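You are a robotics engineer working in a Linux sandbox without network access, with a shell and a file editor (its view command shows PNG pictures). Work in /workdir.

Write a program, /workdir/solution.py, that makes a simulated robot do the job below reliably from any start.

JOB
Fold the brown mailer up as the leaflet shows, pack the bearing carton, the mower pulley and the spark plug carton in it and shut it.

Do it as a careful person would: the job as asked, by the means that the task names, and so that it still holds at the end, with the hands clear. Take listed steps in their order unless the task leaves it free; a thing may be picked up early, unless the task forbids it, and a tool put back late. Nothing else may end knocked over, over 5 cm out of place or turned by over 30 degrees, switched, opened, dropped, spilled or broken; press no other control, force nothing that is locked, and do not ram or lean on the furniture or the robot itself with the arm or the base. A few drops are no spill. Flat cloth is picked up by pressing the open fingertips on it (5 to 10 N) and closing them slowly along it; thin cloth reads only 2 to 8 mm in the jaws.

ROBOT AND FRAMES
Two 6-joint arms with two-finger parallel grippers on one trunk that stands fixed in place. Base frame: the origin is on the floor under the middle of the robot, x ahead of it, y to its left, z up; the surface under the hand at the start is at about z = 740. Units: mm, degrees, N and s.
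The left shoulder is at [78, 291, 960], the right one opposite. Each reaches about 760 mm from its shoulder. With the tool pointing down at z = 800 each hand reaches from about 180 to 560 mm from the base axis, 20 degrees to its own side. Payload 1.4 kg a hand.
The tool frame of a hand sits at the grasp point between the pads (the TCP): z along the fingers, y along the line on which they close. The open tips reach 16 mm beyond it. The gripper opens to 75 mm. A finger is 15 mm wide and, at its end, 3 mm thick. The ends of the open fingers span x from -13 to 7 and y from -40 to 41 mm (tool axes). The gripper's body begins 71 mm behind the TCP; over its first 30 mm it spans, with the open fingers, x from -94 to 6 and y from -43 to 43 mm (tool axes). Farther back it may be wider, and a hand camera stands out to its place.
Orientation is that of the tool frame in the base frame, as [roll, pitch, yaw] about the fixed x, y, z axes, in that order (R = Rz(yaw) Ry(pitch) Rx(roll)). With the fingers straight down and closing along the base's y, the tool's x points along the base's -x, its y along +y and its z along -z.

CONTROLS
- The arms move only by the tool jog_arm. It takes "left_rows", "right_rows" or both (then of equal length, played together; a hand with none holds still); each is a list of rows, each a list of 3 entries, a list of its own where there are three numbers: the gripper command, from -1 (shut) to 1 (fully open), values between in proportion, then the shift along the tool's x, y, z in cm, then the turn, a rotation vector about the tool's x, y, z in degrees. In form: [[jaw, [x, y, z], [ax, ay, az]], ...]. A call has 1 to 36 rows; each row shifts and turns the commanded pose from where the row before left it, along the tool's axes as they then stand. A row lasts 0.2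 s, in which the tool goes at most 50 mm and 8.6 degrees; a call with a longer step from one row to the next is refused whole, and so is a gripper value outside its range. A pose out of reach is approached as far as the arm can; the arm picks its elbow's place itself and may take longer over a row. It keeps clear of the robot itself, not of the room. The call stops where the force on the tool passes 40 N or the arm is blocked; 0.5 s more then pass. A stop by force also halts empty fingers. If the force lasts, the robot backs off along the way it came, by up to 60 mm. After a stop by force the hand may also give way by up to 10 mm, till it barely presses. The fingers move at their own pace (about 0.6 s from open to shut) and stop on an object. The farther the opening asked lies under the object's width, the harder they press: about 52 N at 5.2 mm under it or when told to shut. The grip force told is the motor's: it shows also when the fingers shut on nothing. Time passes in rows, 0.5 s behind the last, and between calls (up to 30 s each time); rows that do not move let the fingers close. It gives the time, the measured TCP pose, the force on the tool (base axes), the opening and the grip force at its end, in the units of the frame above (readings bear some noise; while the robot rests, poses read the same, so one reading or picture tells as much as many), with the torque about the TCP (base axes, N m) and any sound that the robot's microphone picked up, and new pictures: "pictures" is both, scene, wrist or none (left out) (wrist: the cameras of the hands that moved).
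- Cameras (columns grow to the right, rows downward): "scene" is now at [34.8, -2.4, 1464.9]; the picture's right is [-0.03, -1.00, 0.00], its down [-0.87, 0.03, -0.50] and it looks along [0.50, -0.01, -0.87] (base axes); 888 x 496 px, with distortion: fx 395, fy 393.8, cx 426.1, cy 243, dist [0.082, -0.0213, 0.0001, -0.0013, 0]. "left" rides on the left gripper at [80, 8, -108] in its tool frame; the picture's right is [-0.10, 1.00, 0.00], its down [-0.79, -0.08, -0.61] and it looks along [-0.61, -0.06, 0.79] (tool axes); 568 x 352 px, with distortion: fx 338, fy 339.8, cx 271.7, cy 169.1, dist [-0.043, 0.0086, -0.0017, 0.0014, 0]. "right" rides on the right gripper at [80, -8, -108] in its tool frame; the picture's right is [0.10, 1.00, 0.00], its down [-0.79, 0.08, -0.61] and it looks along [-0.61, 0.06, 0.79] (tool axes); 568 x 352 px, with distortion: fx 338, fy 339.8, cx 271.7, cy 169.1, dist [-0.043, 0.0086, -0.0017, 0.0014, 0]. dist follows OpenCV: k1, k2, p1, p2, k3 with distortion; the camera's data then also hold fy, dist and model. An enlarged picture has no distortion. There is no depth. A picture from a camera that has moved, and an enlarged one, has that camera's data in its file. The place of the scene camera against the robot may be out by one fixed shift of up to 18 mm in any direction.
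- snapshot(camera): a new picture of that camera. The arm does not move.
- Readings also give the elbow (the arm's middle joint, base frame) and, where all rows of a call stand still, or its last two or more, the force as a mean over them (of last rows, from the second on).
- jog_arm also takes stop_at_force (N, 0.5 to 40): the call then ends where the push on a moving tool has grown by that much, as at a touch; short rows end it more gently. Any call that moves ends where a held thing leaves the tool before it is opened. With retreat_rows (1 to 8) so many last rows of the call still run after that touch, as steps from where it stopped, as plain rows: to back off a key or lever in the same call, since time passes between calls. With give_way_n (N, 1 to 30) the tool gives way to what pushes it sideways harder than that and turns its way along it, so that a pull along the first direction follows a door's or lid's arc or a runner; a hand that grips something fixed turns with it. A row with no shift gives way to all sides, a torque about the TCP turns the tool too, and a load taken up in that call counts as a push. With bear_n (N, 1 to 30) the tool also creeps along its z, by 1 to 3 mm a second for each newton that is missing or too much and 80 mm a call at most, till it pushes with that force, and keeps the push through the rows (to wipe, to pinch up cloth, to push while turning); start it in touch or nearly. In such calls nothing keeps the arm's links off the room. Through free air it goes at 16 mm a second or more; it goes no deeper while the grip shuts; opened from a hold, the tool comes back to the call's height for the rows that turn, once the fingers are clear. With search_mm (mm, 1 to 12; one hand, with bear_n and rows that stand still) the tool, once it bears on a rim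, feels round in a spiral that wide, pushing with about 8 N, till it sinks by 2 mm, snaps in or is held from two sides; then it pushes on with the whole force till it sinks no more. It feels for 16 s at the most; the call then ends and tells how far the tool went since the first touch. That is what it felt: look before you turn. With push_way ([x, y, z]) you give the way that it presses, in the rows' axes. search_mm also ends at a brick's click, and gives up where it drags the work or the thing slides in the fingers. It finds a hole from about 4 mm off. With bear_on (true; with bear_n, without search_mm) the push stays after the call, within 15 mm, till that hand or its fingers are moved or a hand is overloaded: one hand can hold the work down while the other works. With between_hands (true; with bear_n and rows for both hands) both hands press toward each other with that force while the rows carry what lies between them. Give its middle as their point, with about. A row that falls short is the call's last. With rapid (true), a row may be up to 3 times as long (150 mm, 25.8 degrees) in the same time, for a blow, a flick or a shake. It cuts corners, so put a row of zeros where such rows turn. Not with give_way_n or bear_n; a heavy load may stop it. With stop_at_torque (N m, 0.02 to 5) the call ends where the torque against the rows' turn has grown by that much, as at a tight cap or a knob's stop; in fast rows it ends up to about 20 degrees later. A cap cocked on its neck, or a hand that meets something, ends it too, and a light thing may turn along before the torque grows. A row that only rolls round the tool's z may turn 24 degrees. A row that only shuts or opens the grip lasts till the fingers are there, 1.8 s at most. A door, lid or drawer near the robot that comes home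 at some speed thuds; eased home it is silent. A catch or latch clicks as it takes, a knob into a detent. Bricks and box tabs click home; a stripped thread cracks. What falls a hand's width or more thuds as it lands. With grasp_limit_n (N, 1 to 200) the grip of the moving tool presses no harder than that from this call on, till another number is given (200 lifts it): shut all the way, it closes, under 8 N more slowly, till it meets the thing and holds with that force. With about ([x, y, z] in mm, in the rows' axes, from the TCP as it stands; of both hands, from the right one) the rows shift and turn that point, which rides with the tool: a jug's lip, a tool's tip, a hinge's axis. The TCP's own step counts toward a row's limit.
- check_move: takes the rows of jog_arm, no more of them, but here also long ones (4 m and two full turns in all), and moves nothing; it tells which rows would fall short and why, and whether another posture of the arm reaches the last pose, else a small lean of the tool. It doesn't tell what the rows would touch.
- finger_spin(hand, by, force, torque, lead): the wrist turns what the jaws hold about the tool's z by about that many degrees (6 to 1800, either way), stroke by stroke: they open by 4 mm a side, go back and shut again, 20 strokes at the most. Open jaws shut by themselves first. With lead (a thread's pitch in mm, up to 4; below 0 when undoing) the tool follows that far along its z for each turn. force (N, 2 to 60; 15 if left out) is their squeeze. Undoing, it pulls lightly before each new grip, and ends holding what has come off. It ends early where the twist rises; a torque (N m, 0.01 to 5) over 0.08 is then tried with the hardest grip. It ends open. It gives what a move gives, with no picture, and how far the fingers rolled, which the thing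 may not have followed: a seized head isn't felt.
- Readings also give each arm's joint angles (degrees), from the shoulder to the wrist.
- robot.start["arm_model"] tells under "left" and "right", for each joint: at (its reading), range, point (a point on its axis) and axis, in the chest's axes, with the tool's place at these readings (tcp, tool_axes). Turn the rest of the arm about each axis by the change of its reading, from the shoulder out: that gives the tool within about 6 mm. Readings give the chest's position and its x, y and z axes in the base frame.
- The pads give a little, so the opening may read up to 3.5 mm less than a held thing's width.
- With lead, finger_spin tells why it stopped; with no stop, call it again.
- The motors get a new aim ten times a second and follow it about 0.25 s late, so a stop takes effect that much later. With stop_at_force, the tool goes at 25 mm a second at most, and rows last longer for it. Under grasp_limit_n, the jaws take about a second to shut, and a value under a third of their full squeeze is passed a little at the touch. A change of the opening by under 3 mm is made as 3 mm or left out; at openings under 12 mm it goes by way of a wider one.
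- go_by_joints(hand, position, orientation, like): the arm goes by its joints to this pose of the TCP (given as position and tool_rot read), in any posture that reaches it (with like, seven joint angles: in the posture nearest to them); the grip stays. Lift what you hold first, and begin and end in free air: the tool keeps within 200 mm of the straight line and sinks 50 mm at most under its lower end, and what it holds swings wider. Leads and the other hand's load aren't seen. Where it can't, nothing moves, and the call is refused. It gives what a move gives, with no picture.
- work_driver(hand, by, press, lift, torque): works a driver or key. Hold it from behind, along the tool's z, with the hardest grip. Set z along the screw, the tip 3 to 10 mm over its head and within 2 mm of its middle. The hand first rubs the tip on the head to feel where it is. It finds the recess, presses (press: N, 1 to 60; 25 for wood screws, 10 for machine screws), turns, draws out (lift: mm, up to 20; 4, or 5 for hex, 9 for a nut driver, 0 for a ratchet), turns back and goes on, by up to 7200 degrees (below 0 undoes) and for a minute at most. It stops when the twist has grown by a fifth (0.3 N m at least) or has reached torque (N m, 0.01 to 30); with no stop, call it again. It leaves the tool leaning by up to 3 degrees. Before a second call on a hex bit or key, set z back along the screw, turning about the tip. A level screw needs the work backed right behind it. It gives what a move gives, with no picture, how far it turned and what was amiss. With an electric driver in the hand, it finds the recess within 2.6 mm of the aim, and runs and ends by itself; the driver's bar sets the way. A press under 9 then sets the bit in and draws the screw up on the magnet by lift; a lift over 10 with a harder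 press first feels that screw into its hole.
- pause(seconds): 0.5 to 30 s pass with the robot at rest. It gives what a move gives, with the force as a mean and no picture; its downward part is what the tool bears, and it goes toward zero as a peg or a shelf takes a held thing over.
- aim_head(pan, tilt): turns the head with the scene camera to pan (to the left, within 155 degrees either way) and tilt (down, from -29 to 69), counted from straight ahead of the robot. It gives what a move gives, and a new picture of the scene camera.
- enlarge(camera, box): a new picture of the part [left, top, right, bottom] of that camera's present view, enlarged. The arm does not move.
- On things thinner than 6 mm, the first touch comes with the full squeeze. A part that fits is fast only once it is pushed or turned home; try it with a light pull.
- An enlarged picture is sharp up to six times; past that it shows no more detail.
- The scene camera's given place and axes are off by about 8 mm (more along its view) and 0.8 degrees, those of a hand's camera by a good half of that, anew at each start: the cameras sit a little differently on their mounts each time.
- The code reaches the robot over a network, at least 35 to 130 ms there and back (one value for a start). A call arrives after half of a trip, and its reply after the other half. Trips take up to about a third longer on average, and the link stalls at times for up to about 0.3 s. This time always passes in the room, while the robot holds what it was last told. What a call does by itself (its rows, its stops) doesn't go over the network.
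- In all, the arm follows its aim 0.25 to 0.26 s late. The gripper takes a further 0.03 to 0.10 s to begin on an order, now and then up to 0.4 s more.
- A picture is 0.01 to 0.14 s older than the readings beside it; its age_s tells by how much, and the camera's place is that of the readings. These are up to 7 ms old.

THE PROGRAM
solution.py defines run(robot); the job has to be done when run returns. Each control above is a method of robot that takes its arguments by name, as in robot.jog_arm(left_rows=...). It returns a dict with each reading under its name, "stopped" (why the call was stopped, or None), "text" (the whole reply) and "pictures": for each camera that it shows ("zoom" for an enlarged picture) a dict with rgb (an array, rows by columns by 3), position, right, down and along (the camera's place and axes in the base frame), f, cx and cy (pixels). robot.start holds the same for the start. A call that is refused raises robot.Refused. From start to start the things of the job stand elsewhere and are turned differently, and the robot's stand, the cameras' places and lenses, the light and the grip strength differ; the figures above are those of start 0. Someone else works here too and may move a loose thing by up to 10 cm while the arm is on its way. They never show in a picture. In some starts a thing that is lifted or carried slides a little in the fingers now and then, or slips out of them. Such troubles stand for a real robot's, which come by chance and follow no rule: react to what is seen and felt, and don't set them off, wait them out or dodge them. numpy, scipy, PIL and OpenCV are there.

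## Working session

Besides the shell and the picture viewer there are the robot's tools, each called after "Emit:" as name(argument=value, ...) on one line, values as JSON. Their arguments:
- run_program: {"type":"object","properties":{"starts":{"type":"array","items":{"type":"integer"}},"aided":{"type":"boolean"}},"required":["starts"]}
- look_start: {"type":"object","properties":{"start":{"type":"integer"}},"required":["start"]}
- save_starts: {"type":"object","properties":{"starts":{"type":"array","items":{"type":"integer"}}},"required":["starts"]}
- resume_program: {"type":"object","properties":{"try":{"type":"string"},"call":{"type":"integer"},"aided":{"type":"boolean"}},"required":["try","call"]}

Start 0 reads:
clock: 0.0
left_position: [299.4, 151.4, 977.3]
left_tool_rot: [179.9, 0.4, 180.0]
left_ft_force: [-0.7, 0.5, -0.1]
left_torque: [-0.02, -0.01, 0.02]
left_grip_width: 75.0
left_finger_force: 0.0
left_joint angles: [27.8, 10.1, 0.0, 94.2, 75.4, 90.3, 27.8]
left_elbow: [119.0, 269.0, 1219.9]
right_position: [307.4, -130.2, 951.8]
right_tool_rot: [179.4, 0.1, -180.0]
right_ft_force: [-0.7, -0.6, 0.1]
right_torque: [0.04, 0.0, -0.01]
right_grip_width: 75.0
right_finger_force: 0.1
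right_joint angles: [30.0, 14.2, 0.0, 95.0, 70.5, 89.6, 30.0]
right_elbow: [133.2, -257.8, 1216.1]
chest position: [-0.0, -0.2, 960.0]
chest axes: [[1.0, 0.0, 0.0], [0.0, 1.0, 0.0], [0.0, 0.0, 1.0]]
head pan, tilt: [-1.7, 60.0]
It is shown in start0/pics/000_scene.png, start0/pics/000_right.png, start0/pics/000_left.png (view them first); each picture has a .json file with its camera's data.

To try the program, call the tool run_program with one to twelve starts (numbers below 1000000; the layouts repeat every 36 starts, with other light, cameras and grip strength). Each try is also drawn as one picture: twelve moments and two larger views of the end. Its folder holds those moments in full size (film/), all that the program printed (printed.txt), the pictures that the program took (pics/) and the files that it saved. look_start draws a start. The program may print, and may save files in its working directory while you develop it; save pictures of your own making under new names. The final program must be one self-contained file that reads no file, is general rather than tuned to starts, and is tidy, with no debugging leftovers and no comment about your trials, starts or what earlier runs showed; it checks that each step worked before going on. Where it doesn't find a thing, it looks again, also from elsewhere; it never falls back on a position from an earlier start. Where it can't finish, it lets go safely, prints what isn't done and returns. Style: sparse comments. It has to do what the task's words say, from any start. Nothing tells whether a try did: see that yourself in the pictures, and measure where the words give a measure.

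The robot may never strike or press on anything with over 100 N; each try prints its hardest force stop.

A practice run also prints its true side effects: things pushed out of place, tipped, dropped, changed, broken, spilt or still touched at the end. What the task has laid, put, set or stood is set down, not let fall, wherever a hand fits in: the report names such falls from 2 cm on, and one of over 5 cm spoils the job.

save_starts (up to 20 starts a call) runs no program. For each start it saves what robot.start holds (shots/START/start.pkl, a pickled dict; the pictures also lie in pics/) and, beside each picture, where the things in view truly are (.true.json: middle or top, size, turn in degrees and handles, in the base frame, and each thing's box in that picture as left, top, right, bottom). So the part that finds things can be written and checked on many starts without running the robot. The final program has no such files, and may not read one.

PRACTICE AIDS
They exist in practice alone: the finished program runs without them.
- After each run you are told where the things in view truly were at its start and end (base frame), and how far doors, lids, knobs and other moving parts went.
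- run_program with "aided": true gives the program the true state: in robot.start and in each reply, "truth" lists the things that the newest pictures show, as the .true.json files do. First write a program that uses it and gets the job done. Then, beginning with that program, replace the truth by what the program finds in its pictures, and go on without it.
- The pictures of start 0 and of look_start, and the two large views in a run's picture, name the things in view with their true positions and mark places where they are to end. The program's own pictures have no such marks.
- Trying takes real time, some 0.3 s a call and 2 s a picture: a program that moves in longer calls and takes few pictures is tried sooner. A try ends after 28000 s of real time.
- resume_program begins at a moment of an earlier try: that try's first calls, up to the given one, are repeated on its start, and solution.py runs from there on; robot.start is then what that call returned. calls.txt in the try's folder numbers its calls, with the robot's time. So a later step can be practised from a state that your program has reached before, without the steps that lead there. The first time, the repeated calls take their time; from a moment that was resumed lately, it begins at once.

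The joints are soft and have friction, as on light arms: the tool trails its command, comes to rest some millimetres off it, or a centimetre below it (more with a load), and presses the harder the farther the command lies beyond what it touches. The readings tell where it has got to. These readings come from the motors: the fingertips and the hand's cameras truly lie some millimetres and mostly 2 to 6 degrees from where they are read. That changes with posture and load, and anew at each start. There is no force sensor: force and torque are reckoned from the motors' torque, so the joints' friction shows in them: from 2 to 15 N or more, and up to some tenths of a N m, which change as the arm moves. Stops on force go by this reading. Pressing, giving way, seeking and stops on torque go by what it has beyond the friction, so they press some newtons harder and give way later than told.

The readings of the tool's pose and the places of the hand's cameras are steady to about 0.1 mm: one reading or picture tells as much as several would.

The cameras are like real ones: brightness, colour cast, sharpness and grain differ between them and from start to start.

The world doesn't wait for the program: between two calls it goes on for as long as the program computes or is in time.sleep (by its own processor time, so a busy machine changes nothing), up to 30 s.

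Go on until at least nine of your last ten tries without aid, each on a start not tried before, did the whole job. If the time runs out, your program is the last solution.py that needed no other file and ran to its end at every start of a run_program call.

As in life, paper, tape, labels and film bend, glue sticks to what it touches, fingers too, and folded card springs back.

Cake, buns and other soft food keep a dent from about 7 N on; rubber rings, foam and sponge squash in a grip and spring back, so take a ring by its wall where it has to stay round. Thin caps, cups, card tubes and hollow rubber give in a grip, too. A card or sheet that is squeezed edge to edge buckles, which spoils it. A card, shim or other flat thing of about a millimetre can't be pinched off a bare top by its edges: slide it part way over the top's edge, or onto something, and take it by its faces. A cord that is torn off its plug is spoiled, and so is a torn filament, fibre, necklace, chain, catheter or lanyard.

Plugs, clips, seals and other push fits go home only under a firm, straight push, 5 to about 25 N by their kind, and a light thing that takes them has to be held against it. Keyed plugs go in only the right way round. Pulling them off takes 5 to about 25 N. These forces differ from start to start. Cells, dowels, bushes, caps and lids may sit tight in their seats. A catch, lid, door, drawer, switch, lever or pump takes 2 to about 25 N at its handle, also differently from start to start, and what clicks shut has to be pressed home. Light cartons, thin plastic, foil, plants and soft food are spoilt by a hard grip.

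```bash
cd /workdir; ls -laR . | head -50; cat start0/pics/*.json; nproc; free -g; python3 -V
```

```text
.:
total 16
drwxr-xr-x  4 agent agent 4096 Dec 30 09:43 .
drwxr-xr-x 22 root  root  4096 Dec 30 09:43 ..
drwxr-xr-x  2 agent agent 4096 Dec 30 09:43 pics
drwxr-xr-x  3 agent agent 4096 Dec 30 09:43 start0

./pics:
total 8
drwxr-xr-x 2 agent agent 4096 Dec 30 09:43 .
drwxr-xr-x 4 agent agent 4096 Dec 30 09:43 ..

./start0:
total 12
drwxr-xr-x 3 agent agent 4096 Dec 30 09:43 .
drwxr-xr-x 4 agent agent 4096 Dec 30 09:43 ..
drwxr-xr-x 2 agent agent 4096 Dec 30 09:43 pics

./start0/pics:
total 1188
drwxr-xr-x 2 agent agent   4096 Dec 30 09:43 .
drwxr-xr-x 3 agent agent   4096 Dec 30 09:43 ..
-rw-r--r-- 1 agent agent    274 Jan  1  1970 000_left.json
-rw-r--r-- 1 agent agent 310631 Jan  1  1970 000_left.png
-rw-r--r-- 1 agent agent    275 Jan  1  1970 000_right.json
-rw-r--r-- 1 agent agent 290577 Jan  1  1970 000_right.png
-rw-r--r-- 1 agent agent    272 Jan  1  1970 000_scene.json
-rw-r--r-- 1 agent agent 590532 Jan  1  1970 000_scene.png
{"position": [219.7, 159.5, 1083.5], "right": [0.0971, 0.9953, 0.0023], "down": [0.782, -0.0777, 0.6185], "along": [0.6157, -0.0582, -0.7858], "f": 338.0, "cx": 271.7, "cy": 169.1, "fy": 339.8, "dist": [-0.043, 0.0086, -0.0017, 0.0014, 0], "model": "radial", "age_s": 0.037}{"position": [228.4, -139.8, 1059.3], "right": [-0.0977, 0.9952, 0.0096], "down": [0.7854, 0.0712, 0.6148], "along": [0.6112, 0.0676, -0.7886], "f": 338.0, "cx": 271.7, "cy": 169.1, "fy": 339.8, "dist": [-0.043, 0.0086, -0.0017, 0.0014, 0], "model": "radial", "age_s": 0.034}{"position": [34.8, -2.4, 1464.9], "right": [-0.0296, -0.9996, 0.0], "down": [-0.8659, 0.0257, -0.4995], "along": [0.4993, -0.0148, -0.8663], "f": 395.0, "cx": 426.1, "cy": 243.0, "fy": 393.8, "dist":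 [0.082, -0.0213, 0.0001, -0.0013, 0], "model": "radial", "age_s": 0.02}2
               total        used        free      shared  buff/cache   available
Mem:               3           0           3           0           0           3
Swap:              0           0           0
Python 3.13.15
```

View /workdir/start0/pics/000_scene.png

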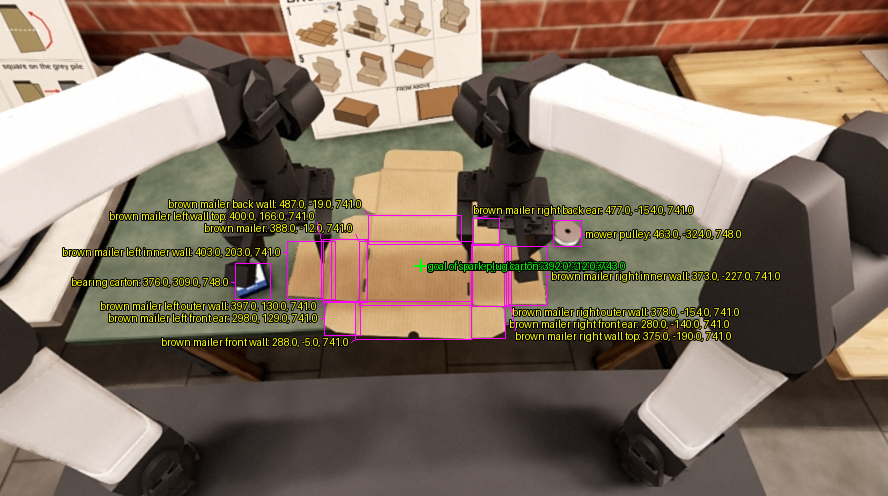

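View /workdir/start0/pics/000_right.png

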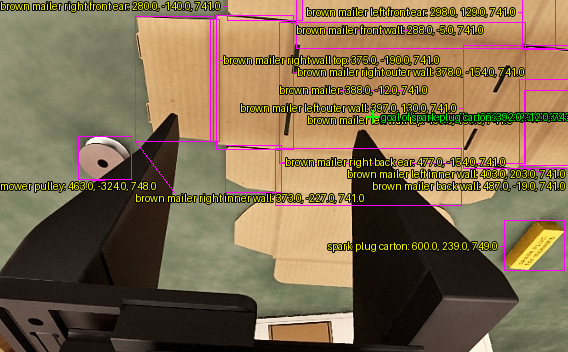

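View /workdir/start0/pics/000_left.png

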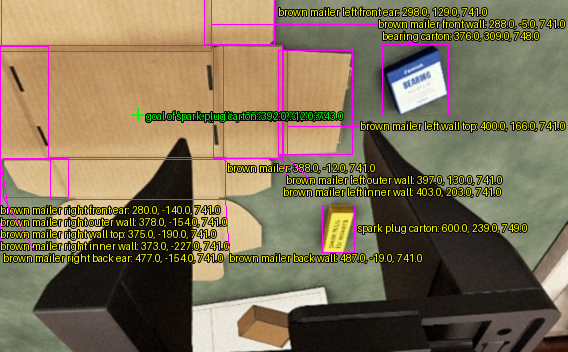

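Emit:
save_starts(starts=[0,1,2,3,4,5,6,7,8,9,10,11,12,13,14,15,16,17,18,19])

```text
shots/0: start.pkl, pics/000_scene.true.json, pics/000_right.true.json, pics/000_left.true.json
shots/1: start.pkl, pics/000_scene.true.json, pics/000_right.true.json, pics/000_left.true.json
shots/2: start.pkl, pics/000_scene.true.json, pics/000_right.true.json, pics/000_left.true.json
shots/3: start.pkl, pics/000_scene.true.json, pics/000_right.true.json, pics/000_left.true.json
shots/4: start.pkl, pics/000_scene.true.json, pics/000_right.true.json, pics/000_left.true.json
shots/5: start.pkl, pics/000_scene.true.json, pics/000_right.true.json, pics/000_left.true.json
shots/6: start.pkl, pics/000_scene.true.json, pics/000_right.true.json, pics/000_left.true.json
shots/7: start.pkl, pics/000_scene.true.json, pics/000_right.true.json, pics/000_left.true.json
shots/8: start.pkl, pics/000_scene.true.json, pics/000_right.true.json, pics/000_left.true.json
shots/9: start.pkl, pics/000_scene.true.json, pics/000_right.true.json, pics/000_left.true.json
shots/10: start.pkl, pics/000_scene.true.json, pics/000_right.true.json, pics/000_left.true.json
shots/11: start.pkl, pics/000_scene.true.json, pics/000_right.true.json, pics/000_left.true.json
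shots/12: start.pkl, pics/000_scene.true.json, pics/000_right.true.json, pics/000_left.true.json
shots/13: start.pkl, pics/000_scene.true.json, pics/000_right.true.json, pics/000_left.true.json
shots/14: start.pkl, pics/000_scene.true.json, pics/000_right.true.json, pics/000_left.true.json
shots/15: start.pkl, pics/000_scene.true.json, pics/000_right.true.json, pics/000_left.true.json
shots/16: start.pkl, pics/000_scene.true.json, pics/000_right.true.json, pics/000_left.true.json
shots/17: start.pkl, pics/000_scene.true.json, pics/000_right.true.json, pics/000_left.true.json
shots/18: start.pkl, pics/000_scene.true.json, pics/000_right.true.json, pics/000_left.true.json
shots/19: start.pkl, pics/000_scene.true.json, pics/000_right.true.json, pics/000_left.true.json
```

```bash
cd /workdir; cat > solution.py <<'E'
import numpy as np
def run(robot):
    print({k:v for k,v in robot.start.items() if k!='pictures'})
    print([m for m in dir(robot) if not m.startswith('__')])
    r=robot.aim_head(pan=0,tilt=35)
    print(r['text'])
    r=robot.enlarge(camera='scene',box=[280,100,560,340])
    print(r['text'])
E
```

```text
(no output)
```

Emit:
run_program(starts=[0], aided=true)

```text
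start 0: the program ran to its end; ended at 1 s after 2 calls; force stops 0; side effects: none; picture: runs/002_start0/film.png
truly, at the start (base frame, mm): brown mailer middle [388.0, -12.0, 741.0], turned -94.0 degrees; bearing carton middle [376.0, 309.0, 748.0], turned 115.0 degrees; brown mailer inside top [392.0, -12.0, 743.0], turned -94.0 degrees; mower pulley middle [463.0, -324.0, 748.0], turned 122.0 degrees; spark plug carton middle [600.0, 239.0, 749.0], turned 174.0 degrees; brown mailer right front ear middle [280.0, -140.0, 741.0], turned to -0.0 degrees (shut 90.0, open 0.0); brown mailer right outer wall middle [378.0, -154.0, 741.0], turned to 0.0 degrees (shut 90.0, open 0.0); brown mailer right wall top middle [375.0, -190.0, 741.0], turned to 0.0 degrees (shut 90.0, open 0.0); brown mailer left front ear middle [298.0, 129.0, 741.0], turned to -0.0 degrees (shut 90.0, open 0.0); brown mailer right inner wall middle [373.0, -227.0, 741.0], turned to 0.0 degrees (shut 90.0, open 0.0); brown mailer front wall middle [288.0, -5.0, 741.0], turned to 0.0 degrees (shut 90.0, open 0.0); brown mailer left outer wall middle [397.0, 130.0, 741.0], turned to 0.0 degrees (shut 90.0, open 0.0); brown mailer left wall top middle [400.0, 166.0, 741.0], turned to 0.0 degrees (shut 90.0, open 0.0); brown mailer left inner wall middle [403.0, 203.0, 741.0], turned to 0.0 degrees (shut 90.0, open 0.0); brown mailer right back ear middle [477.0, -154.0, 741.0], turned to 0.0 degrees (shut 90.0, open 0.0); brown mailer back wall middle [487.0, -19.0, 741.0], turned to -0.0 degrees (shut 90.0, open 0.0)
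truly, at the end (base frame, mm): brown mailer middle [388.0, -12.0, 741.0], turned -94.0 degrees; bearing carton middle [376.0, 309.0, 748.0], turned 115.0 degrees; brown mailer inside top [392.0, -12.0, 743.0], turned -94.0 degrees; mower pulley middle [463.0, -324.0, 748.0], turned 122.0 degrees; spark plug carton middle [600.0, 239.0, 749.0], turned 174.0 degrees; brown mailer right front ear middle [280.0, -140.0, 741.0], turned to -0.0 degrees (shut 90.0, open 0.0); brown mailer right outer wall middle [378.0, -154.0, 741.0], turned to 0.0 degrees (shut 90.0, open 0.0); brown mailer right wall top middle [375.0, -190.0, 741.0], turned to 0.0 degrees (shut 90.0, open 0.0); brown mailer left front ear middle [298.0, 129.0, 741.0], turned to -0.0 degrees (shut 90.0, open 0.0); brown mailer right inner wall middle [373.0, -227.0, 741.0], turned to 0.0 degrees (shut 90.0, open 0.0); brown mailer front wall middle [288.0, -5.0, 741.0], turned to 0.0 degrees (shut 90.0, open 0.0); brown mailer left outer wall middle [397.0, 130.0, 741.0], turned to 0.0 degrees (shut 90.0, open 0.0); brown mailer left wall top middle [400.0, 166.0, 741.0], turned to 0.0 degrees (shut 90.0, open 0.0); brown mailer left inner wall middle [403.0, 203.0, 741.0], turned to 0.0 degrees (shut 90.0, open 0.0); brown mailer right back ear middle [477.0, -154.0, 741.0], turned to 0.0 degrees (shut 90.0, open 0.0); brown mailer back wall middle [487.0, -19.0, 741.0], turned to -0.0 degrees (shut 90.0, open 0.0)
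truly, parts that move: brown mailer right front ear turns from 90 (shut) to 0 (open) degrees: -0 at the start, -0 to -0 on the way, -0 at the end; brown mailer right outer wall turns from 90 (shut) to 0 (open) degrees: 0 at the start, 0 to 0 on the way, 0 at the end; brown mailer right wall top turns from 90 (shut) to 0 (open) degrees: 0 at the start, 0 to 0 on the way, 0 at the end; brown mailer left front ear turns from 90 (shut) to 0 (open) degrees: -0 at the start, -0 to -0 on the way, -0 at the end; brown mailer right inner wall turns from 90 (shut) to 0 (open) degrees: 0 at the start, 0 to 0 on the way, 0 at the end; brown mailer front wall turns from 90 (shut) to 0 (open) degrees: 0 at the start, 0 to 0 on the way, 0 at the end; brown mailer left outer wall turns from 90 (shut) to 0 (open) degrees: 0 at the start, 0 to 0 on the way, 0 at the end; brown mailer left wall top turns from 90 (shut) to 0 (open) degrees: 0 at the start, 0 to 0 on the way, 0 at the end
8.0, 741.0]], 'moves': 'turns', 'axis': [-1.0, 0.07, 0.0], 'pivot': [481.0, -124.0, 741.0], 'now': 0.0, 'shut_open': [90.0, 0.0]}, {'name': 'brown mailer back wall', 'centre': [487.0, -19.0, 741.0], 'moves': 'turns', 'axis': [-0.07, -1.0, 0.0], 'pivot': [454.0, -17.0, 741.0], 'now': -0.0, 'shut_open': [90.0, 0.0]}], 'arm_model': {'left': {'at': [27.82, 10.09, 0.0, 94.15, 75.41, 90.28, 27.85], 'range': [[-148.0, 173.0], [-88.0, 118.0], [0.0, 0.0], [2.0, 175.0], [-88.0, 88.0], [2.0, 178.0], [-118.0, 118.0]], 'point': [[60.0, 300.0, -40.9], [77.7, 290.6, 0.0], [77.7, 290.6, 0.0], [118.6, 269.1, 259.9], [341.7, 151.4, 257.8], [377.0, 132.7, 184.0], [342.4, 151.2, 148.5]], 'axis': [[0.0, 0.0, -1.0], [0.4666, 0.8845, 0.0], [0.0, 0.0, 0.0], [0.4666, 0.8845, 0.0], [0.4666, 0.8845, 0.0], [0.8844, -0.4666, 0.0061],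 [-0.0078, -0.0015, 1.0]], 'slides': [False, False, False, False, False, False, False], 'tcp': [299.4, 151.4, 17.2], 'tool_axes': [[-1.0, -0.0006, -0.0078], [-0.0006, 1.0, 0.0015], [0.0078, 0.0015, -1.0]]}, 'right': {'at': [30.0, 14.17, 0.0, 94.99, 70.46, 89.55, 29.99], 'range': [[-148.0, 173.0], [-88.0, 118.0], [0.0, 0.0], [2.0, 175.0], [-88.0, 88.0], [2.0, 178.0], [-118.0, 118.0]], 'point': [[60.0, -300.0, -40.9], [77.3, -290.0, 0.0], [77.3, -290.0, 0.0], [133.3, -257.7, 256.0], [350.8, -132.1, 232.2], [385.4, -112.1, 158.5], [351.3, -131.5, 122.9]], 'axis': [[0.0, 0.0, 1.0], [-0.5, 0.866, 0.0], [0.0, 0.0, 0.0], [-0.5, 0.866, 0.0], [-0.5, 0.866, 0.0], [-0.866, -0.5, -0.0065], [0.0017, 0.01, -0.9999]], 'slides': [False, False, False, False, False, False, False], 'tcp': [307.5, -130.2, -8.2], 'tool_axes': [[-1.0, -0.0002, -0.0017], [-0.0002, 1.0, 0.01], [0.0017, 0.01, -0.9999]]}}}
['Refused', '_answer', '_n', 'start']
clock: 1.3
left_position: [299.5, 151.5, 977.3]
left_tool_rot: [179.9, 0.5, -179.9]
left_ft_force: [-0.9, 0.3, 0.1]
left_torque: [0.03, 0.01, 0.02]
left_grip_width: 75.0
left_finger_force: 0.0
left_joint angles: [27.8, 10.1, 0.0, 94.2, 75.4, 90.3, 27.8]
left_elbow: [119.0, 269.0, 1219.9]
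right_position: [307.5, -130.3, 951.8]
right_tool_rot: [179.4, 0.1, -180.0]
right_ft_force: [-0.2, -0.8, 0.0]
right_torque: [0.02, 0.0, -0.01]
right_grip_width: 75.0
right_finger_force: 0.0
right_joint angles: [30.0, 14.2, 0.0, 95.0, 70.5, 89.5, 30.0]
right_elbow: [133.2, -257.8, 1216.1]
chest position: [-0.0, -0.2, 960.0]
chest axes: [[1.0, 0.0, 0.0], [0.0, 1.0, 0.0], [0.0, 0.0, 1.0]]
head pan, tilt: [0.1, 35.1]
2.09 times; it has an f, cx and cy of its own
```

```bash
cd /workdir; find runs -type f | head -30; head -c 5000 runs/002_start0/printed.txt; echo; cat runs/002_start0/calls.txt; cat shots/1/pics/000_scene.true.json | head -c 3000
```

```text
runs/002_start0/film/03_1s.png
runs/002_start0/film/01_0s.png
runs/002_start0/film/06_1s.png
runs/002_start0/film/08_1s.png
runs/002_start0/film/11_1s.png
runs/002_start0/film/05_1s.png
runs/002_start0/film/04_1s.png
runs/002_start0/film/02_0s.png
runs/002_start0/film/00_0s.png
runs/002_start0/film/07_1s.png
runs/002_start0/film/10_1s.png
runs/002_start0/film/09_1s.png
runs/002_start0/calls.txt
runs/002_start0/solution.py
runs/002_start0/printed.txt
runs/002_start0/pics/001_scene.png
runs/002_start0/pics/000_scene.png
runs/002_start0/pics/000_left.json
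runs/002_start0/pics/000_left.png
runs/002_start0/pics/002_zoom.json
runs/002_start0/pics/000_scene.json
runs/002_start0/pics/000_right.png
runs/002_start0/pics/002_zoom.png
runs/002_start0/pics/001_scene.json
runs/002_start0/pics/000_right.json
runs/002_start0/film.png
{'stopped': None, 'text': 'clock: 0.0\nleft_position: [299.4, 151.4, 977.3]\nleft_tool_rot: [179.9, 0.4, 180.0]\nleft_ft_force: [-0.7, 0.5, -0.1]\nleft_torque: [-0.02, -0.01, 0.02]\nleft_grip_width: 75.0\nleft_finger_force: 0.0\nleft_joint angles: [27.8, 10.1, 0.0, 94.2, 75.4, 90.3, 27.8]\nleft_elbow: [119.0, 269.0, 1219.9]\nright_position: [307.4, -130.2, 951.8]\nright_tool_rot: [179.4, 0.1, -180.0]\nright_ft_force: [-0.7, -0.6, 0.1]\nright_torque: [0.04, 0.0, -0.01]\nright_grip_width: 75.0\nright_finger_force: 0.1\nright_joint angles: [30.0, 14.2, 0.0, 95.0, 70.5, 89.6, 30.0]\nright_elbow: [133.2, -257.8, 1216.1]\nchest position: [-0.0, -0.2, 960.0]\nchest axes: [[1.0, 0.0, 0.0], [0.0, 1.0, 0.0], [0.0, 0.0, 1.0]]\nhead pan, tilt: [-1.7, 60.0]', 'clock': 0.0, 'left_position': [299.4, 151.4, 977.3], 'left_tool_rot': [179.9, 0.4, 180.0], 'left_ft_force': [-0.7, 0.5, -0.1], 'left_torque': [-0.02, -0.01, 0.02], 'left_grip_width': 75.0, 'left_finger_force': 0.0, 'left_joint angles': [27.8, 10.1, 0.0, 94.2, 75.4, 90.3, 27.8], 'left_elbow': [119.0, 269.0, 1219.9], 'right_position': [307.4, -130.2, 951.8], 'right_tool_rot': [179.4, 0.1, -180.0], 'right_ft_force': [-0.7, -0.6, 0.1], 'right_torque': [0.04, 0.0, -0.01], 'right_grip_width': 75.0, 'right_finger_force': 0.1, 'right_joint angles': [30.0, 14.2, 0.0, 95.0, 70.5, 89.6, 30.0], 'right_elbow': [133.2, -257.8, 1216.1], 'chest position': [-0.0, -0.2, 960.0], 'chest axes': [[1.0, 0.0, 0.0], [0.0, 1.0, 0.0], [0.0, 0.0, 1.0]], 'head pan, tilt': [-1.7, 60.0], 'truth':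 [{'name': 'brown mailer', 'centre': [388.0, -12.0, 741.0], 'size': [216.0, 133.0, 3.0], 'yaw': -94.0, 'tilt': 0, 'foot_top_z': [740.0, 743.0]}, {'name': 'bearing carton', 'centre': [376.0, 309.0, 748.0], 'size': [54.0, 54.0, 16.0], 'yaw': 115.0, 'tilt': 0, 'foot_top_z': [740.0, 756.0]}, {'name': 'brown mailer inside', 'top': [392.0, -12.0, 743.0], 'size': [172.0, 106.0], 'yaw': -94.0}, {'name': 'mower pulley', 'centre': [463.0, -324.0, 748.0], 'size': [54.0, 54.0, 16.0], 'yaw': 122.0, 'tilt': 0, 'foot_top_z': [740.0, 756.0]}, {'name': 'spark plug carton', 'centre': [600.0, 239.0, 749.0], 'size': [84.0, 30.0, 18.0], 'yaw': 174.0, 'tilt': 0, 'foot_top_z': [740.0, 758.0]}, {'name': 'brown mailer right front ear', 'centre': [280.0, -140.0, 741.0], 'handles': [[282.0, -164.0, 741.0]], 'moves': 'turns', 'axis': [-1.0, 0.07, 0.0], 'pivot': [280.0, -110.0, 741.0], 'now': -0.0, 'shut_open': [90.0, 0.0]}, {'name': 'brown mailer right outer wall', 'centre': [378.0, -154.0, 741.0], 'moves': 'turns', 'axis': [-1.0, 0.07, 0.0], 'pivot': [380.0, -120.0, 741.0], 'now': 0.0, 'shut_open': [90.0, 0.0]}, {'name': 'brown mailer right wall top', 'centre': [375.0, -190.0, 741.0], 'moves': 'turns', 'axis': [-1.0, 0.07, 0.0], 'pivot': [375.0, -187.0, 741.0], 'now': 0.0, 'shut_open': [90.0, 0.0]}, {'name': 'brown mailer left front ear', 'centre': [298.0, 129.0, 741.0], 'handles': [[304.0, 154.0, 741.0]], 'moves': 'turns', 'axis': [1.0, -0.07, 0.0], 'pivot': [294.0, 100.0, 741.0], 'now': -0.0, 'shut_open': [90.0, 0.0]}, {'name': 'brown mailer right inner wall', 'centre': [373.0, -227.0, 741.0], 'handles': [[371.0, -252.0, 741.0]], 'moves': 'turns', 'axis': [-1.0, 0.07, 0.0], 'pivot': [375.0, -194.0, 741.0], 'now': 0.0, 'shut_open': [90.0, 0.0]}, {'name': 'brown mailer front wall', 'centre': [288.0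, -5.0, 741.0], 'moves': 'turns', 'axis': [0.07, 1.0, 0.0], 'pivot': [321.0, -7.0, 741.0], 'now': 0.0, 'shut_open': [90.0, 0.0]}, {'name': 'brown mailer left outer wall', 'centre': [397.0, 130.0, 741.0], 'moves': 'turns', 'axis': [1.0, -0.07, 0.0], 'pivot': [395.0, 96.0, 741.0], 'now': 0.0, 'shut_open': [90.0, 0.0]}, {'name': 'brown mailer left wall top', 'centre': [400.0, 166.0, 741.0], 'moves': 'turns', 'axis': [1.0, -0.07, 0.0], 'pivot': [400.0, 163.0, 741.0], 'now': 0.0, 'shut_open': [90.0, 0.0]}, {'name': 'brown mailer left inner wall', 'centre': [403.0, 203.0, 741.0], 'handles': [[404.0, 228.0, 741.0]], 'moves': 'turns', 'axis': [1.0, -0.07, 0.0], 'pivot': [400.0, 170.0, 741.0], 'now': 0.0, 'shut_open': [90.0, 0.0]}, {'name': 'brown mailer right back ear', 'centre': [477.0, -154.0, 741.0], 'handles': [[471.0, -178.0, 741.0]], 'moves': 'turns', 'axis': [-1.0, 0.07, 0.0], 'pivot': [481.0, -124.0, 741.0], 'now': 0.0, 'shut_open': [90.0, 0.0]}, {'name': 'brown mailer back wall', 'centre': [487.0, -19.0, 741.0], 'moves': 'turns', 'axis': [-0.07, -1.0, 0.0], 'pivot': [454.0, -17.0, 741.0], 'now': -0.0, 'shut_open': [90.0, 0.0]}], 'arm_model': {'left': {'at': [27.82, 10.09, 0.0, 94.15, 75.41, 90.28, 27.85], 'range': [[-148.0, 173.0], [-88.0, 118.0], [0.0, 0.0], [2.0, 175.0], [-88.0, 88.0], [2.0, 178.0], [-118.0, 118.0]], 'point': [[60.0, 300.0, -40.9], [77.7, 290.6, 0.0], [77.7, 290.6, 0.0], [118.6, 269.1, 259.9], [341.7, 151.4, 257.8], [377.0, 132.7, 184.0], [342.4, 151.2, 148.5]], 'axis': [[0.0, 0.0, -1.0], [0.4666, 0.8845, 0.0], [0.0, 0.0, 0.0], [0.4666, 0.8845, 0.0], [0.4666, 0.8845, 0.0], [0.8844, -0.4666, 0.0061], [-0.0078, -0.0015
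1 1.3 s aim_head
2 1.4 s enlarge
{"time_s": 0.0, "things": [{"name": "brown mailer", "centre": [429.0, 109.0, 741.0], "size": [216.0, 133.0, 3.0], "yaw": 107.0, "tilt": 0, "foot_top_z": [740.0, 743.0], "box": [361, 184, 454, 244]}, {"name": "bearing carton", "centre": [343.0, 512.0, 748.0], "size": [54.0, 54.0, 16.0], "yaw": -20.0, "tilt": 0, "foot_top_z": [740.0, 756.0], "box": [218, 210, 254, 238]}, {"name": "brown mailer inside", "top": [425.0, 108.0, 743.0], "size": [172.0, 106.0], "yaw": 107.0}, {"name": "mower pulley", "centre": [234.0, -258.0, 748.0], "size": [54.0, 54.0, 16.0], "yaw": 72.0, "tilt": 0, "foot_top_z": [740.0, 756.0], "box": [545, 293, 574, 319]}, {"name": "spark plug carton", "centre": [298.0, 371.0, 749.0], "size": [84.0, 30.0, 18.0], "yaw": 16.0, "tilt": 0, "foot_top_z": [740.0, 758.0], "box": [280, 229, 296, 265]}, {"name": "brown mailer right inner wall", "centre": [365.0, 314.0, 741.0], "handles": [[357.0, 338.0, 741.0]], "moves": "turns", "axis": [0.96, 0.3, 0.0], "pivot": [375.0, 283.0, 741.0], "now": 0.0, "shut_open": [90.0, 0.0], "box": [305, 202, 336, 251]}, {"name": "brown mailer right wall top", "centre": [376.0, 280.0, 741.0], "moves": "turns", "axis": [0.96, 0.3, 0.0], "pivot": [377.0, 276.0, 741.0], "now": 0.0, "shut_open": [90.0, 0.0], "box": [333, 202, 338, 248]}, {"name": "brown mailer right outer wall", "centre": [387.0, 244.0, 741.0], "moves": "turns", "axis": [0.96, 0.3, 0.0], "pivot": [397.0, 212.0, 741.0], "now": 0.0, "shut_open": [90.0, 0.0], "box": [335, 196, 367, 249]}, {"name": "brown mailer right back ear", "centre": [294.0, 208.0, 741.0], "handles": [[291.0, 233.0, 741.0]], "moves": "turns", "axis": [0.96, 0.3, 0.0], "pivot": [301.0, 179.0, 741.0], "now": 0.0, "shut_open": [90.0, 0.0], "box": [342, 244, 371, 270]}, {"name":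 "brown mailer right front ear", "centre": [483.0, 267.0, 741.0], "handles": [[472.0, 289.0, 741.0]], "moves": "turns", "axis": [0.96, 0.3, 0.0], "pivot": [494.0, 239.0, 741.0], "now": -0.0, "shut_open": [90.0, 0.0], "box": [337, 176, 362, 200]}, {"name": "brown mailer right lid wing", "centre": [202.0, 166.0, 741.0], "handles": [[181.0, 186.0, 741.0]], "moves": "turns", "axis": [0.96, 0.3, 0.0], "pivot": [212.0, 143.0, 741.0], "now": 0.0, "shut_open": [90.0, 0.0], "box": [352, 269, 379, 304]}, {"name": "brown mailer back wall", "centre": [333.0, 79.0, 741.0], "moves": "turns", "axis": [-0.3, 0.96, 0.0], "pivot": [365.0, 89.0, 741.0], "now": -0.0, "shut_open": [90.0, 0.0], "box": [368, 229, 459, 269]}, {"name": "brown mailer left lid wing", "centre": [274.0, -67.0, 741.0], "handles": [[268.0, -95.0, 741.0]], "moves": "turns", "axis": [-0.96, -0.3, 0.0], "pivot": [270.0, -42.0, 741.0], "now": 0.0, "shut_open": [90.0, 0.0], "box": [456, 255, 490, 304]}, {"name": "brown mailer front wall", "centre": [524.0, 138.0, 741.0], "moves": "turns", "axis": [0.3, -0.96, 0.0], "pivot": [492.0, 128.0, 741.0], "now": 0.0, "shut_open": [90.0, 0.0], "box": [360, 164, 443, 197]}, {"name": "brown mailer lid", "centre": [239.0, 50
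```

View /workdir/runs/002_start0/pics/001_scene.png

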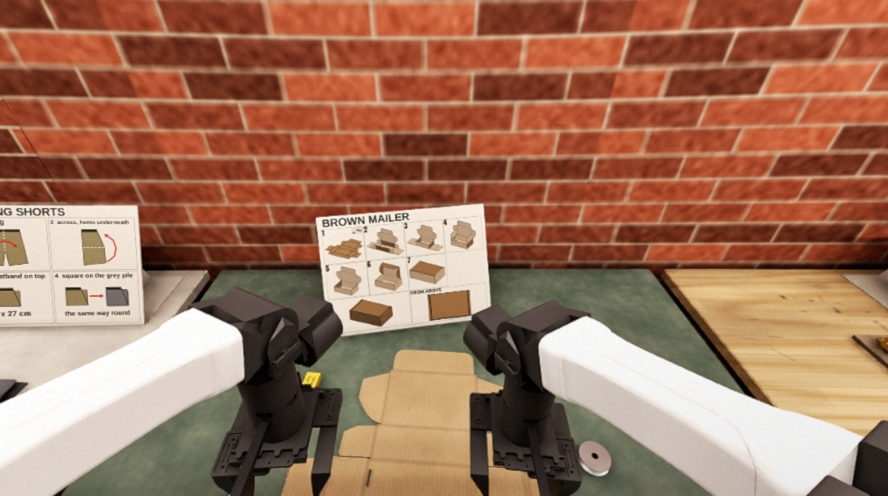

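View /workdir/runs/002_start0/pics/002_zoom.png

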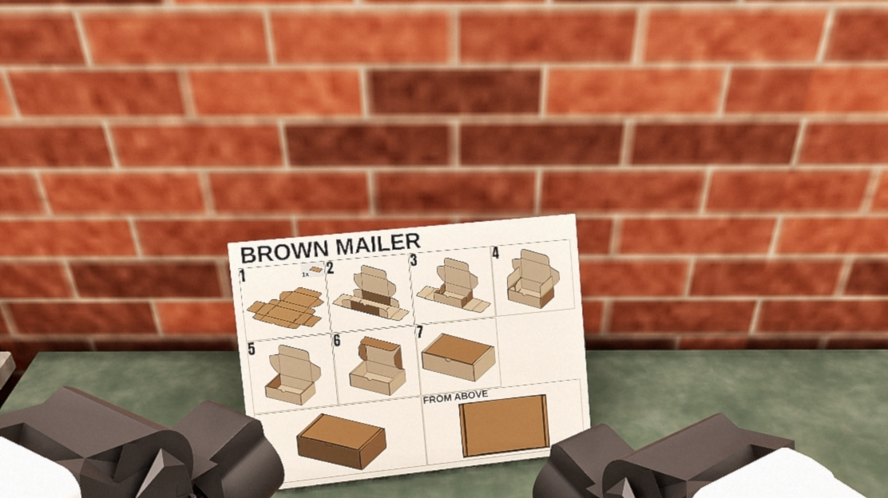

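```bash
cd /workdir; python3 - <<'E'
import json,glob
for s in range(20):
    T={}
    for c in ('scene','left','right'):
        for t in json.load(open(f'shots/{s}/pics/000_{c}.true.json'))['things']: T[t['name']]=t
    o=f'{s}: '
    for n in ('brown mailer','bearing carton','mower pulley','spark plug carton'):
        t=T.get(n)
        o+= f"{n[:5]} {[int(v) for v in t['centre']]} {t['yaw']:.0f} {[int(v) for v in t['size']]} | " if t else f'{n[:5]} - | '
    print(o, [n for n in T if not n.startswith('brown mailer') and n not in ('bearing carton','mower pulley','spark plug carton')])
E
```

```text
0: brown [388, -12, 741] -94 [216, 133, 3] | beari [376, 309, 748] 115 [54, 54, 16] | mower [463, -324, 748] 122 [54, 54, 16] | spark [600, 239, 749] 174 [84, 30, 18] |  []
1: brown [429, 109, 741] 107 [216, 133, 3] | beari [343, 512, 748] -20 [54, 54, 16] | mower [234, -258, 748] 72 [54, 54, 16] | spark [298, 371, 749] 16 [84, 30, 18] |  []
2: brown [371, -79, 741] -80 [216, 133, 3] | beari [492, 233, 748] -120 [54, 54, 16] | mower [397, -492, 748] -57 [54, 54, 16] | spark [383, 245, 749] 13 [84, 30, 18] |  []
3: brown [335, 138, 741] -98 [216, 133, 3] | beari [560, 487, 748] 74 [54, 54, 16] | mower [289, -176, 748] 104 [54, 54, 16] | spark [519, 373, 749] 127 [84, 30, 18] |  []
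4: brown [380, 22, 741] -113 [216, 133, 3] | beari [474, 450, 748] 149 [54, 54, 16] | mower [439, -238, 748] -97 [54, 54, 16] | spark [417, 341, 749] 128 [84, 30, 18] |  []
5: brown [304, -58, 741] -114 [216, 133, 3] | beari [290, 401, 748] 100 [54, 54, 16] | mower [356, -369, 748] -23 [54, 54, 16] | spark [357, 273, 749] -131 [84, 30, 18] |  []
6: brown [278, -77, 741] -84 [216, 133, 3] | beari [355, 356, 748] 123 [54, 54, 16] | mower [202, -427, 748] -24 [54, 54, 16] | spark [456, 193, 749] -27 [84, 30, 18] |  []
7: brown [367, -46, 741] -90 [216, 133, 3] | beari [418, 270, 748] 34 [54, 54, 16] | mower [452, -342, 748] -23 [54, 54, 16] | spark [492, 403, 749] -170 [84, 30, 18] |  []
8: brown [392, 139, 741] -142 [216, 133, 3] | beari [384, 350, 748] -32 [54, 54, 16] | mower [324, -265, 748] 59 [54, 54, 16] | spark [574, 395, 749] -29 [84, 30, 18] |  []
9: brown [414, -40, 741] -116 [216, 133, 3] | beari [575, 208, 748] -22 [54, 54, 16] | mower [473, -323, 748] -135 [54, 54, 16] | spark [521, 380, 749] -83 [84, 30, 18] |  []
10: brown [404, 58, 741] -77 [216, 133, 3] | beari [528, 290, 748] -109 [54, 54, 16] | mower [612, -262, 748] 143 [54, 54, 16] | spark [437, 425, 749] -170 [84, 30, 18] |  []
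11: brown [361, -31, 741] -75 [216, 133, 3] | beari [323, 301, 748] 91 [54, 54, 16] | mower [471, -490, 748] 11 [54, 54, 16] | spark [646, 334, 749] -9 [84, 30, 18] |  []
12: brown [451, -38, 741] -122 [216, 133, 3] | beari [418, 362, 748] -17 [54, 54, 16] | mower [528, -384, 748] -104 [54, 54, 16] | spark [711, 186, 749] 78 [84, 30, 18] |  []
13: brown [477, -64, 741] 1 [216, 133, 3] | beari [383, 391, 748] 54 [54, 54, 16] | mower [388, -251, 748] -158 [54, 54, 16] | spark [560, 352, 749] 3 [84, 30, 18] |  []
14: brown [404, 30, 741] -103 [216, 133, 3] | beari [528, 395, 748] 25 [54, 54, 16] | mower [522, -257, 748] -150 [54, 54, 16] | spark [411, 325, 749] 174 [84, 30, 18] |  []
15: brown [438, 21, 741] -59 [216, 133, 3] | beari [467, 273, 748] 169 [54, 54, 16] | mower [386, -269, 748] 143 [54, 54, 16] | spark [412, 408, 749] 97 [84, 30, 18] |  []
16: brown [355, -42, 741] -92 [216, 133, 3] | beari [589, 314, 748] 68 [54, 54, 16] | mower [491, -350, 748] 64 [54, 54, 16] | spark [554, 194, 749] 170 [84, 30, 18] |  []
17: brown [331, -66, 741] -113 [216, 133, 3] | beari [303, 299, 748] 11 [54, 54, 16] | mower [298, -400, 748] -26 [54, 54, 16] | spark [568, 214, 749] 145 [84, 30, 18] |  []
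18: brown [395, 31, 741] -106 [216, 133, 3] | beari [647, 210, 748] -154 [54, 54, 16] | mower [505, -436, 748] 0 [54, 54, 16] | spark [398, 374, 749] 93 [84, 30, 18] |  []
19: brown [328, 70, 741] -69 [216, 133, 3] | beari [535, 364, 748] -177 [54, 54, 16] | mower [418, -434, 748] 130 [54, 54, 16] | spark [281, 415, 749] 180 [84, 30, 18] |  []
```

```bash
cd /workdir; cat > solution.py <<'E'
import numpy as np
def run(robot):
    r=robot.aim_head(pan=0,tilt=35)
    r=robot.enlarge(camera='scene',box=[315,215,410,268])
    r=robot.enlarge(camera='scene',box=[395,210,490,263])
    r=robot.enlarge(camera='scene',box=[315,250,410,303])
    r=robot.enlarge(camera='scene',box=[395,245,490,298])
    r=robot.enlarge(camera='scene',box=[330,280,490,340])
E
python3 - <<'E'
from PIL import Image
W,H=500,280
im=Image.new('RGB',(W*4,H*5))
for s in range(20):
    a=Image.open(f'shots/{s}/pics/000_scene.png').resize((W,H),Image.LANCZOS)
    im.paste(a,((s%4)*W,(s//4)*H))
im.save('pics/m.png')
E
```

```text
(no output)
```

Emit:
run_program(starts=[0])

```text
start 0: the program ran to its end; ended at 2 s after 6 calls; force stops 0; side effects: none; picture: runs/003_start0/film.png
truly, at the start (base frame, mm): brown mailer middle [388.0, -12.0, 741.0], turned -94.0 degrees; bearing carton middle [376.0, 309.0, 748.0], turned 115.0 degrees; brown mailer inside top [392.0, -12.0, 743.0], turned -94.0 degrees; mower pulley middle [463.0, -324.0, 748.0], turned 122.0 degrees; spark plug carton middle [600.0, 239.0, 749.0], turned 174.0 degrees; brown mailer right front ear middle [280.0, -140.0, 741.0], turned to -0.0 degrees (shut 90.0, open 0.0); brown mailer right outer wall middle [378.0, -154.0, 741.0], turned to 0.0 degrees (shut 90.0, open 0.0); brown mailer right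 wall top middle [375.0, -190.0, 741.0], turned to 0.0 degrees (shut 90.0, open 0.0); brown mailer left front ear middle [298.0, 129.0, 741.0], turned to -0.0 degrees (shut 90.0, open 0.0); brown mailer right inner wall middle [373.0, -227.0, 741.0], turned to 0.0 degrees (shut 90.0, open 0.0); brown mailer front wall middle [288.0, -5.0, 741.0], turned to 0.0 degrees (shut 90.0, open 0.0); brown mailer left outer wall middle [397.0, 130.0, 741.0], turned to 0.0 degrees (shut 90.0, open 0.0); brown mailer left wall top middle [400.0, 166.0, 741.0], turned to 0.0 degrees (shut 90.0, open 0.0); brown mailer left inner wall middle [403.0, 203.0, 741.0], turned to 0.0 degrees (shut 90.0, open 0.0); brown mailer right back ear middle [477.0, -154.0, 741.0], turned to 0.0 degrees (shut 90.0, open 0.0); brown mailer back wall middle [487.0, -19.0, 741.0], turned to -0.0 degrees (shut 90.0, open 0.0)
truly, at the end (base frame, mm): brown mailer middle [388.0, -12.0, 741.0], turned -94.0 degrees; bearing carton middle [376.0, 309.0, 748.0], turned 115.0 degrees; brown mailer inside top [392.0, -12.0, 743.0], turned -94.0 degrees; mower pulley middle [463.0, -324.0, 748.0], turned 122.0 degrees; spark plug carton middle [600.0, 239.0, 749.0], turned 174.0 degrees; brown mailer right front ear middle [280.0, -140.0, 741.0], turned to -0.0 degrees (shut 90.0, open 0.0); brown mailer right outer wall middle [378.0, -154.0, 741.0], turned to 0.0 degrees (shut 90.0, open 0.0); brown mailer right wall top middle [375.0, -190.0, 741.0], turned to 0.0 degrees (shut 90.0, open 0.0); brown mailer left front ear middle [298.0, 129.0, 741.0], turned to -0.0 degrees (shut 90.0, open 0.0); brown mailer right inner wall middle [373.0, -227.0, 741.0], turned to 0.0 degrees (shut 90.0, open 0.0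); brown mailer front wall middle [288.0, -5.0, 741.0], turned to 0.0 degrees (shut 90.0, open 0.0); brown mailer left outer wall middle [397.0, 130.0, 741.0], turned to 0.0 degrees (shut 90.0, open 0.0); brown mailer left wall top middle [400.0, 166.0, 741.0], turned to 0.0 degrees (shut 90.0, open 0.0); brown mailer left inner wall middle [403.0, 203.0, 741.0], turned to 0.0 degrees (shut 90.0, open 0.0); brown mailer right back ear middle [477.0, -154.0, 741.0], turned to 0.0 degrees (shut 90.0, open 0.0); brown mailer back wall middle [487.0, -19.0, 741.0], turned to -0.0 degrees (shut 90.0, open 0.0)
truly, parts that move: brown mailer right front ear turns from 90 (shut) to 0 (open) degrees: -0 at the start, -0 to -0 on the way, -0 at the end; brown mailer right outer wall turns from 90 (shut) to 0 (open) degrees: 0 at the start, 0 to 0 on the way, 0 at the end; brown mailer right wall top turns from 90 (shut) to 0 (open) degrees: 0 at the start, 0 to 0 on the way, 0 at the end; brown mailer left front ear turns from 90 (shut) to 0 (open) degrees: -0 at the start, -0 to -0 on the way, -0 at the end; brown mailer right inner wall turns from 90 (shut) to 0 (open) degrees: 0 at the start, 0 to 0 on the way, 0 at the end; brown mailer front wall turns from 90 (shut) to 0 (open) degrees: 0 at the start, 0 to 0 on the way, 0 at the end; brown mailer left outer wall turns from 90 (shut) to 0 (open) degrees: 0 at the start, 0 to 0 on the way, 0 at the end; brown mailer left wall top turns from 90 (shut) to 0 (open) degrees: 0 at the start, 0 to 0 on the way, 0 at the end
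```

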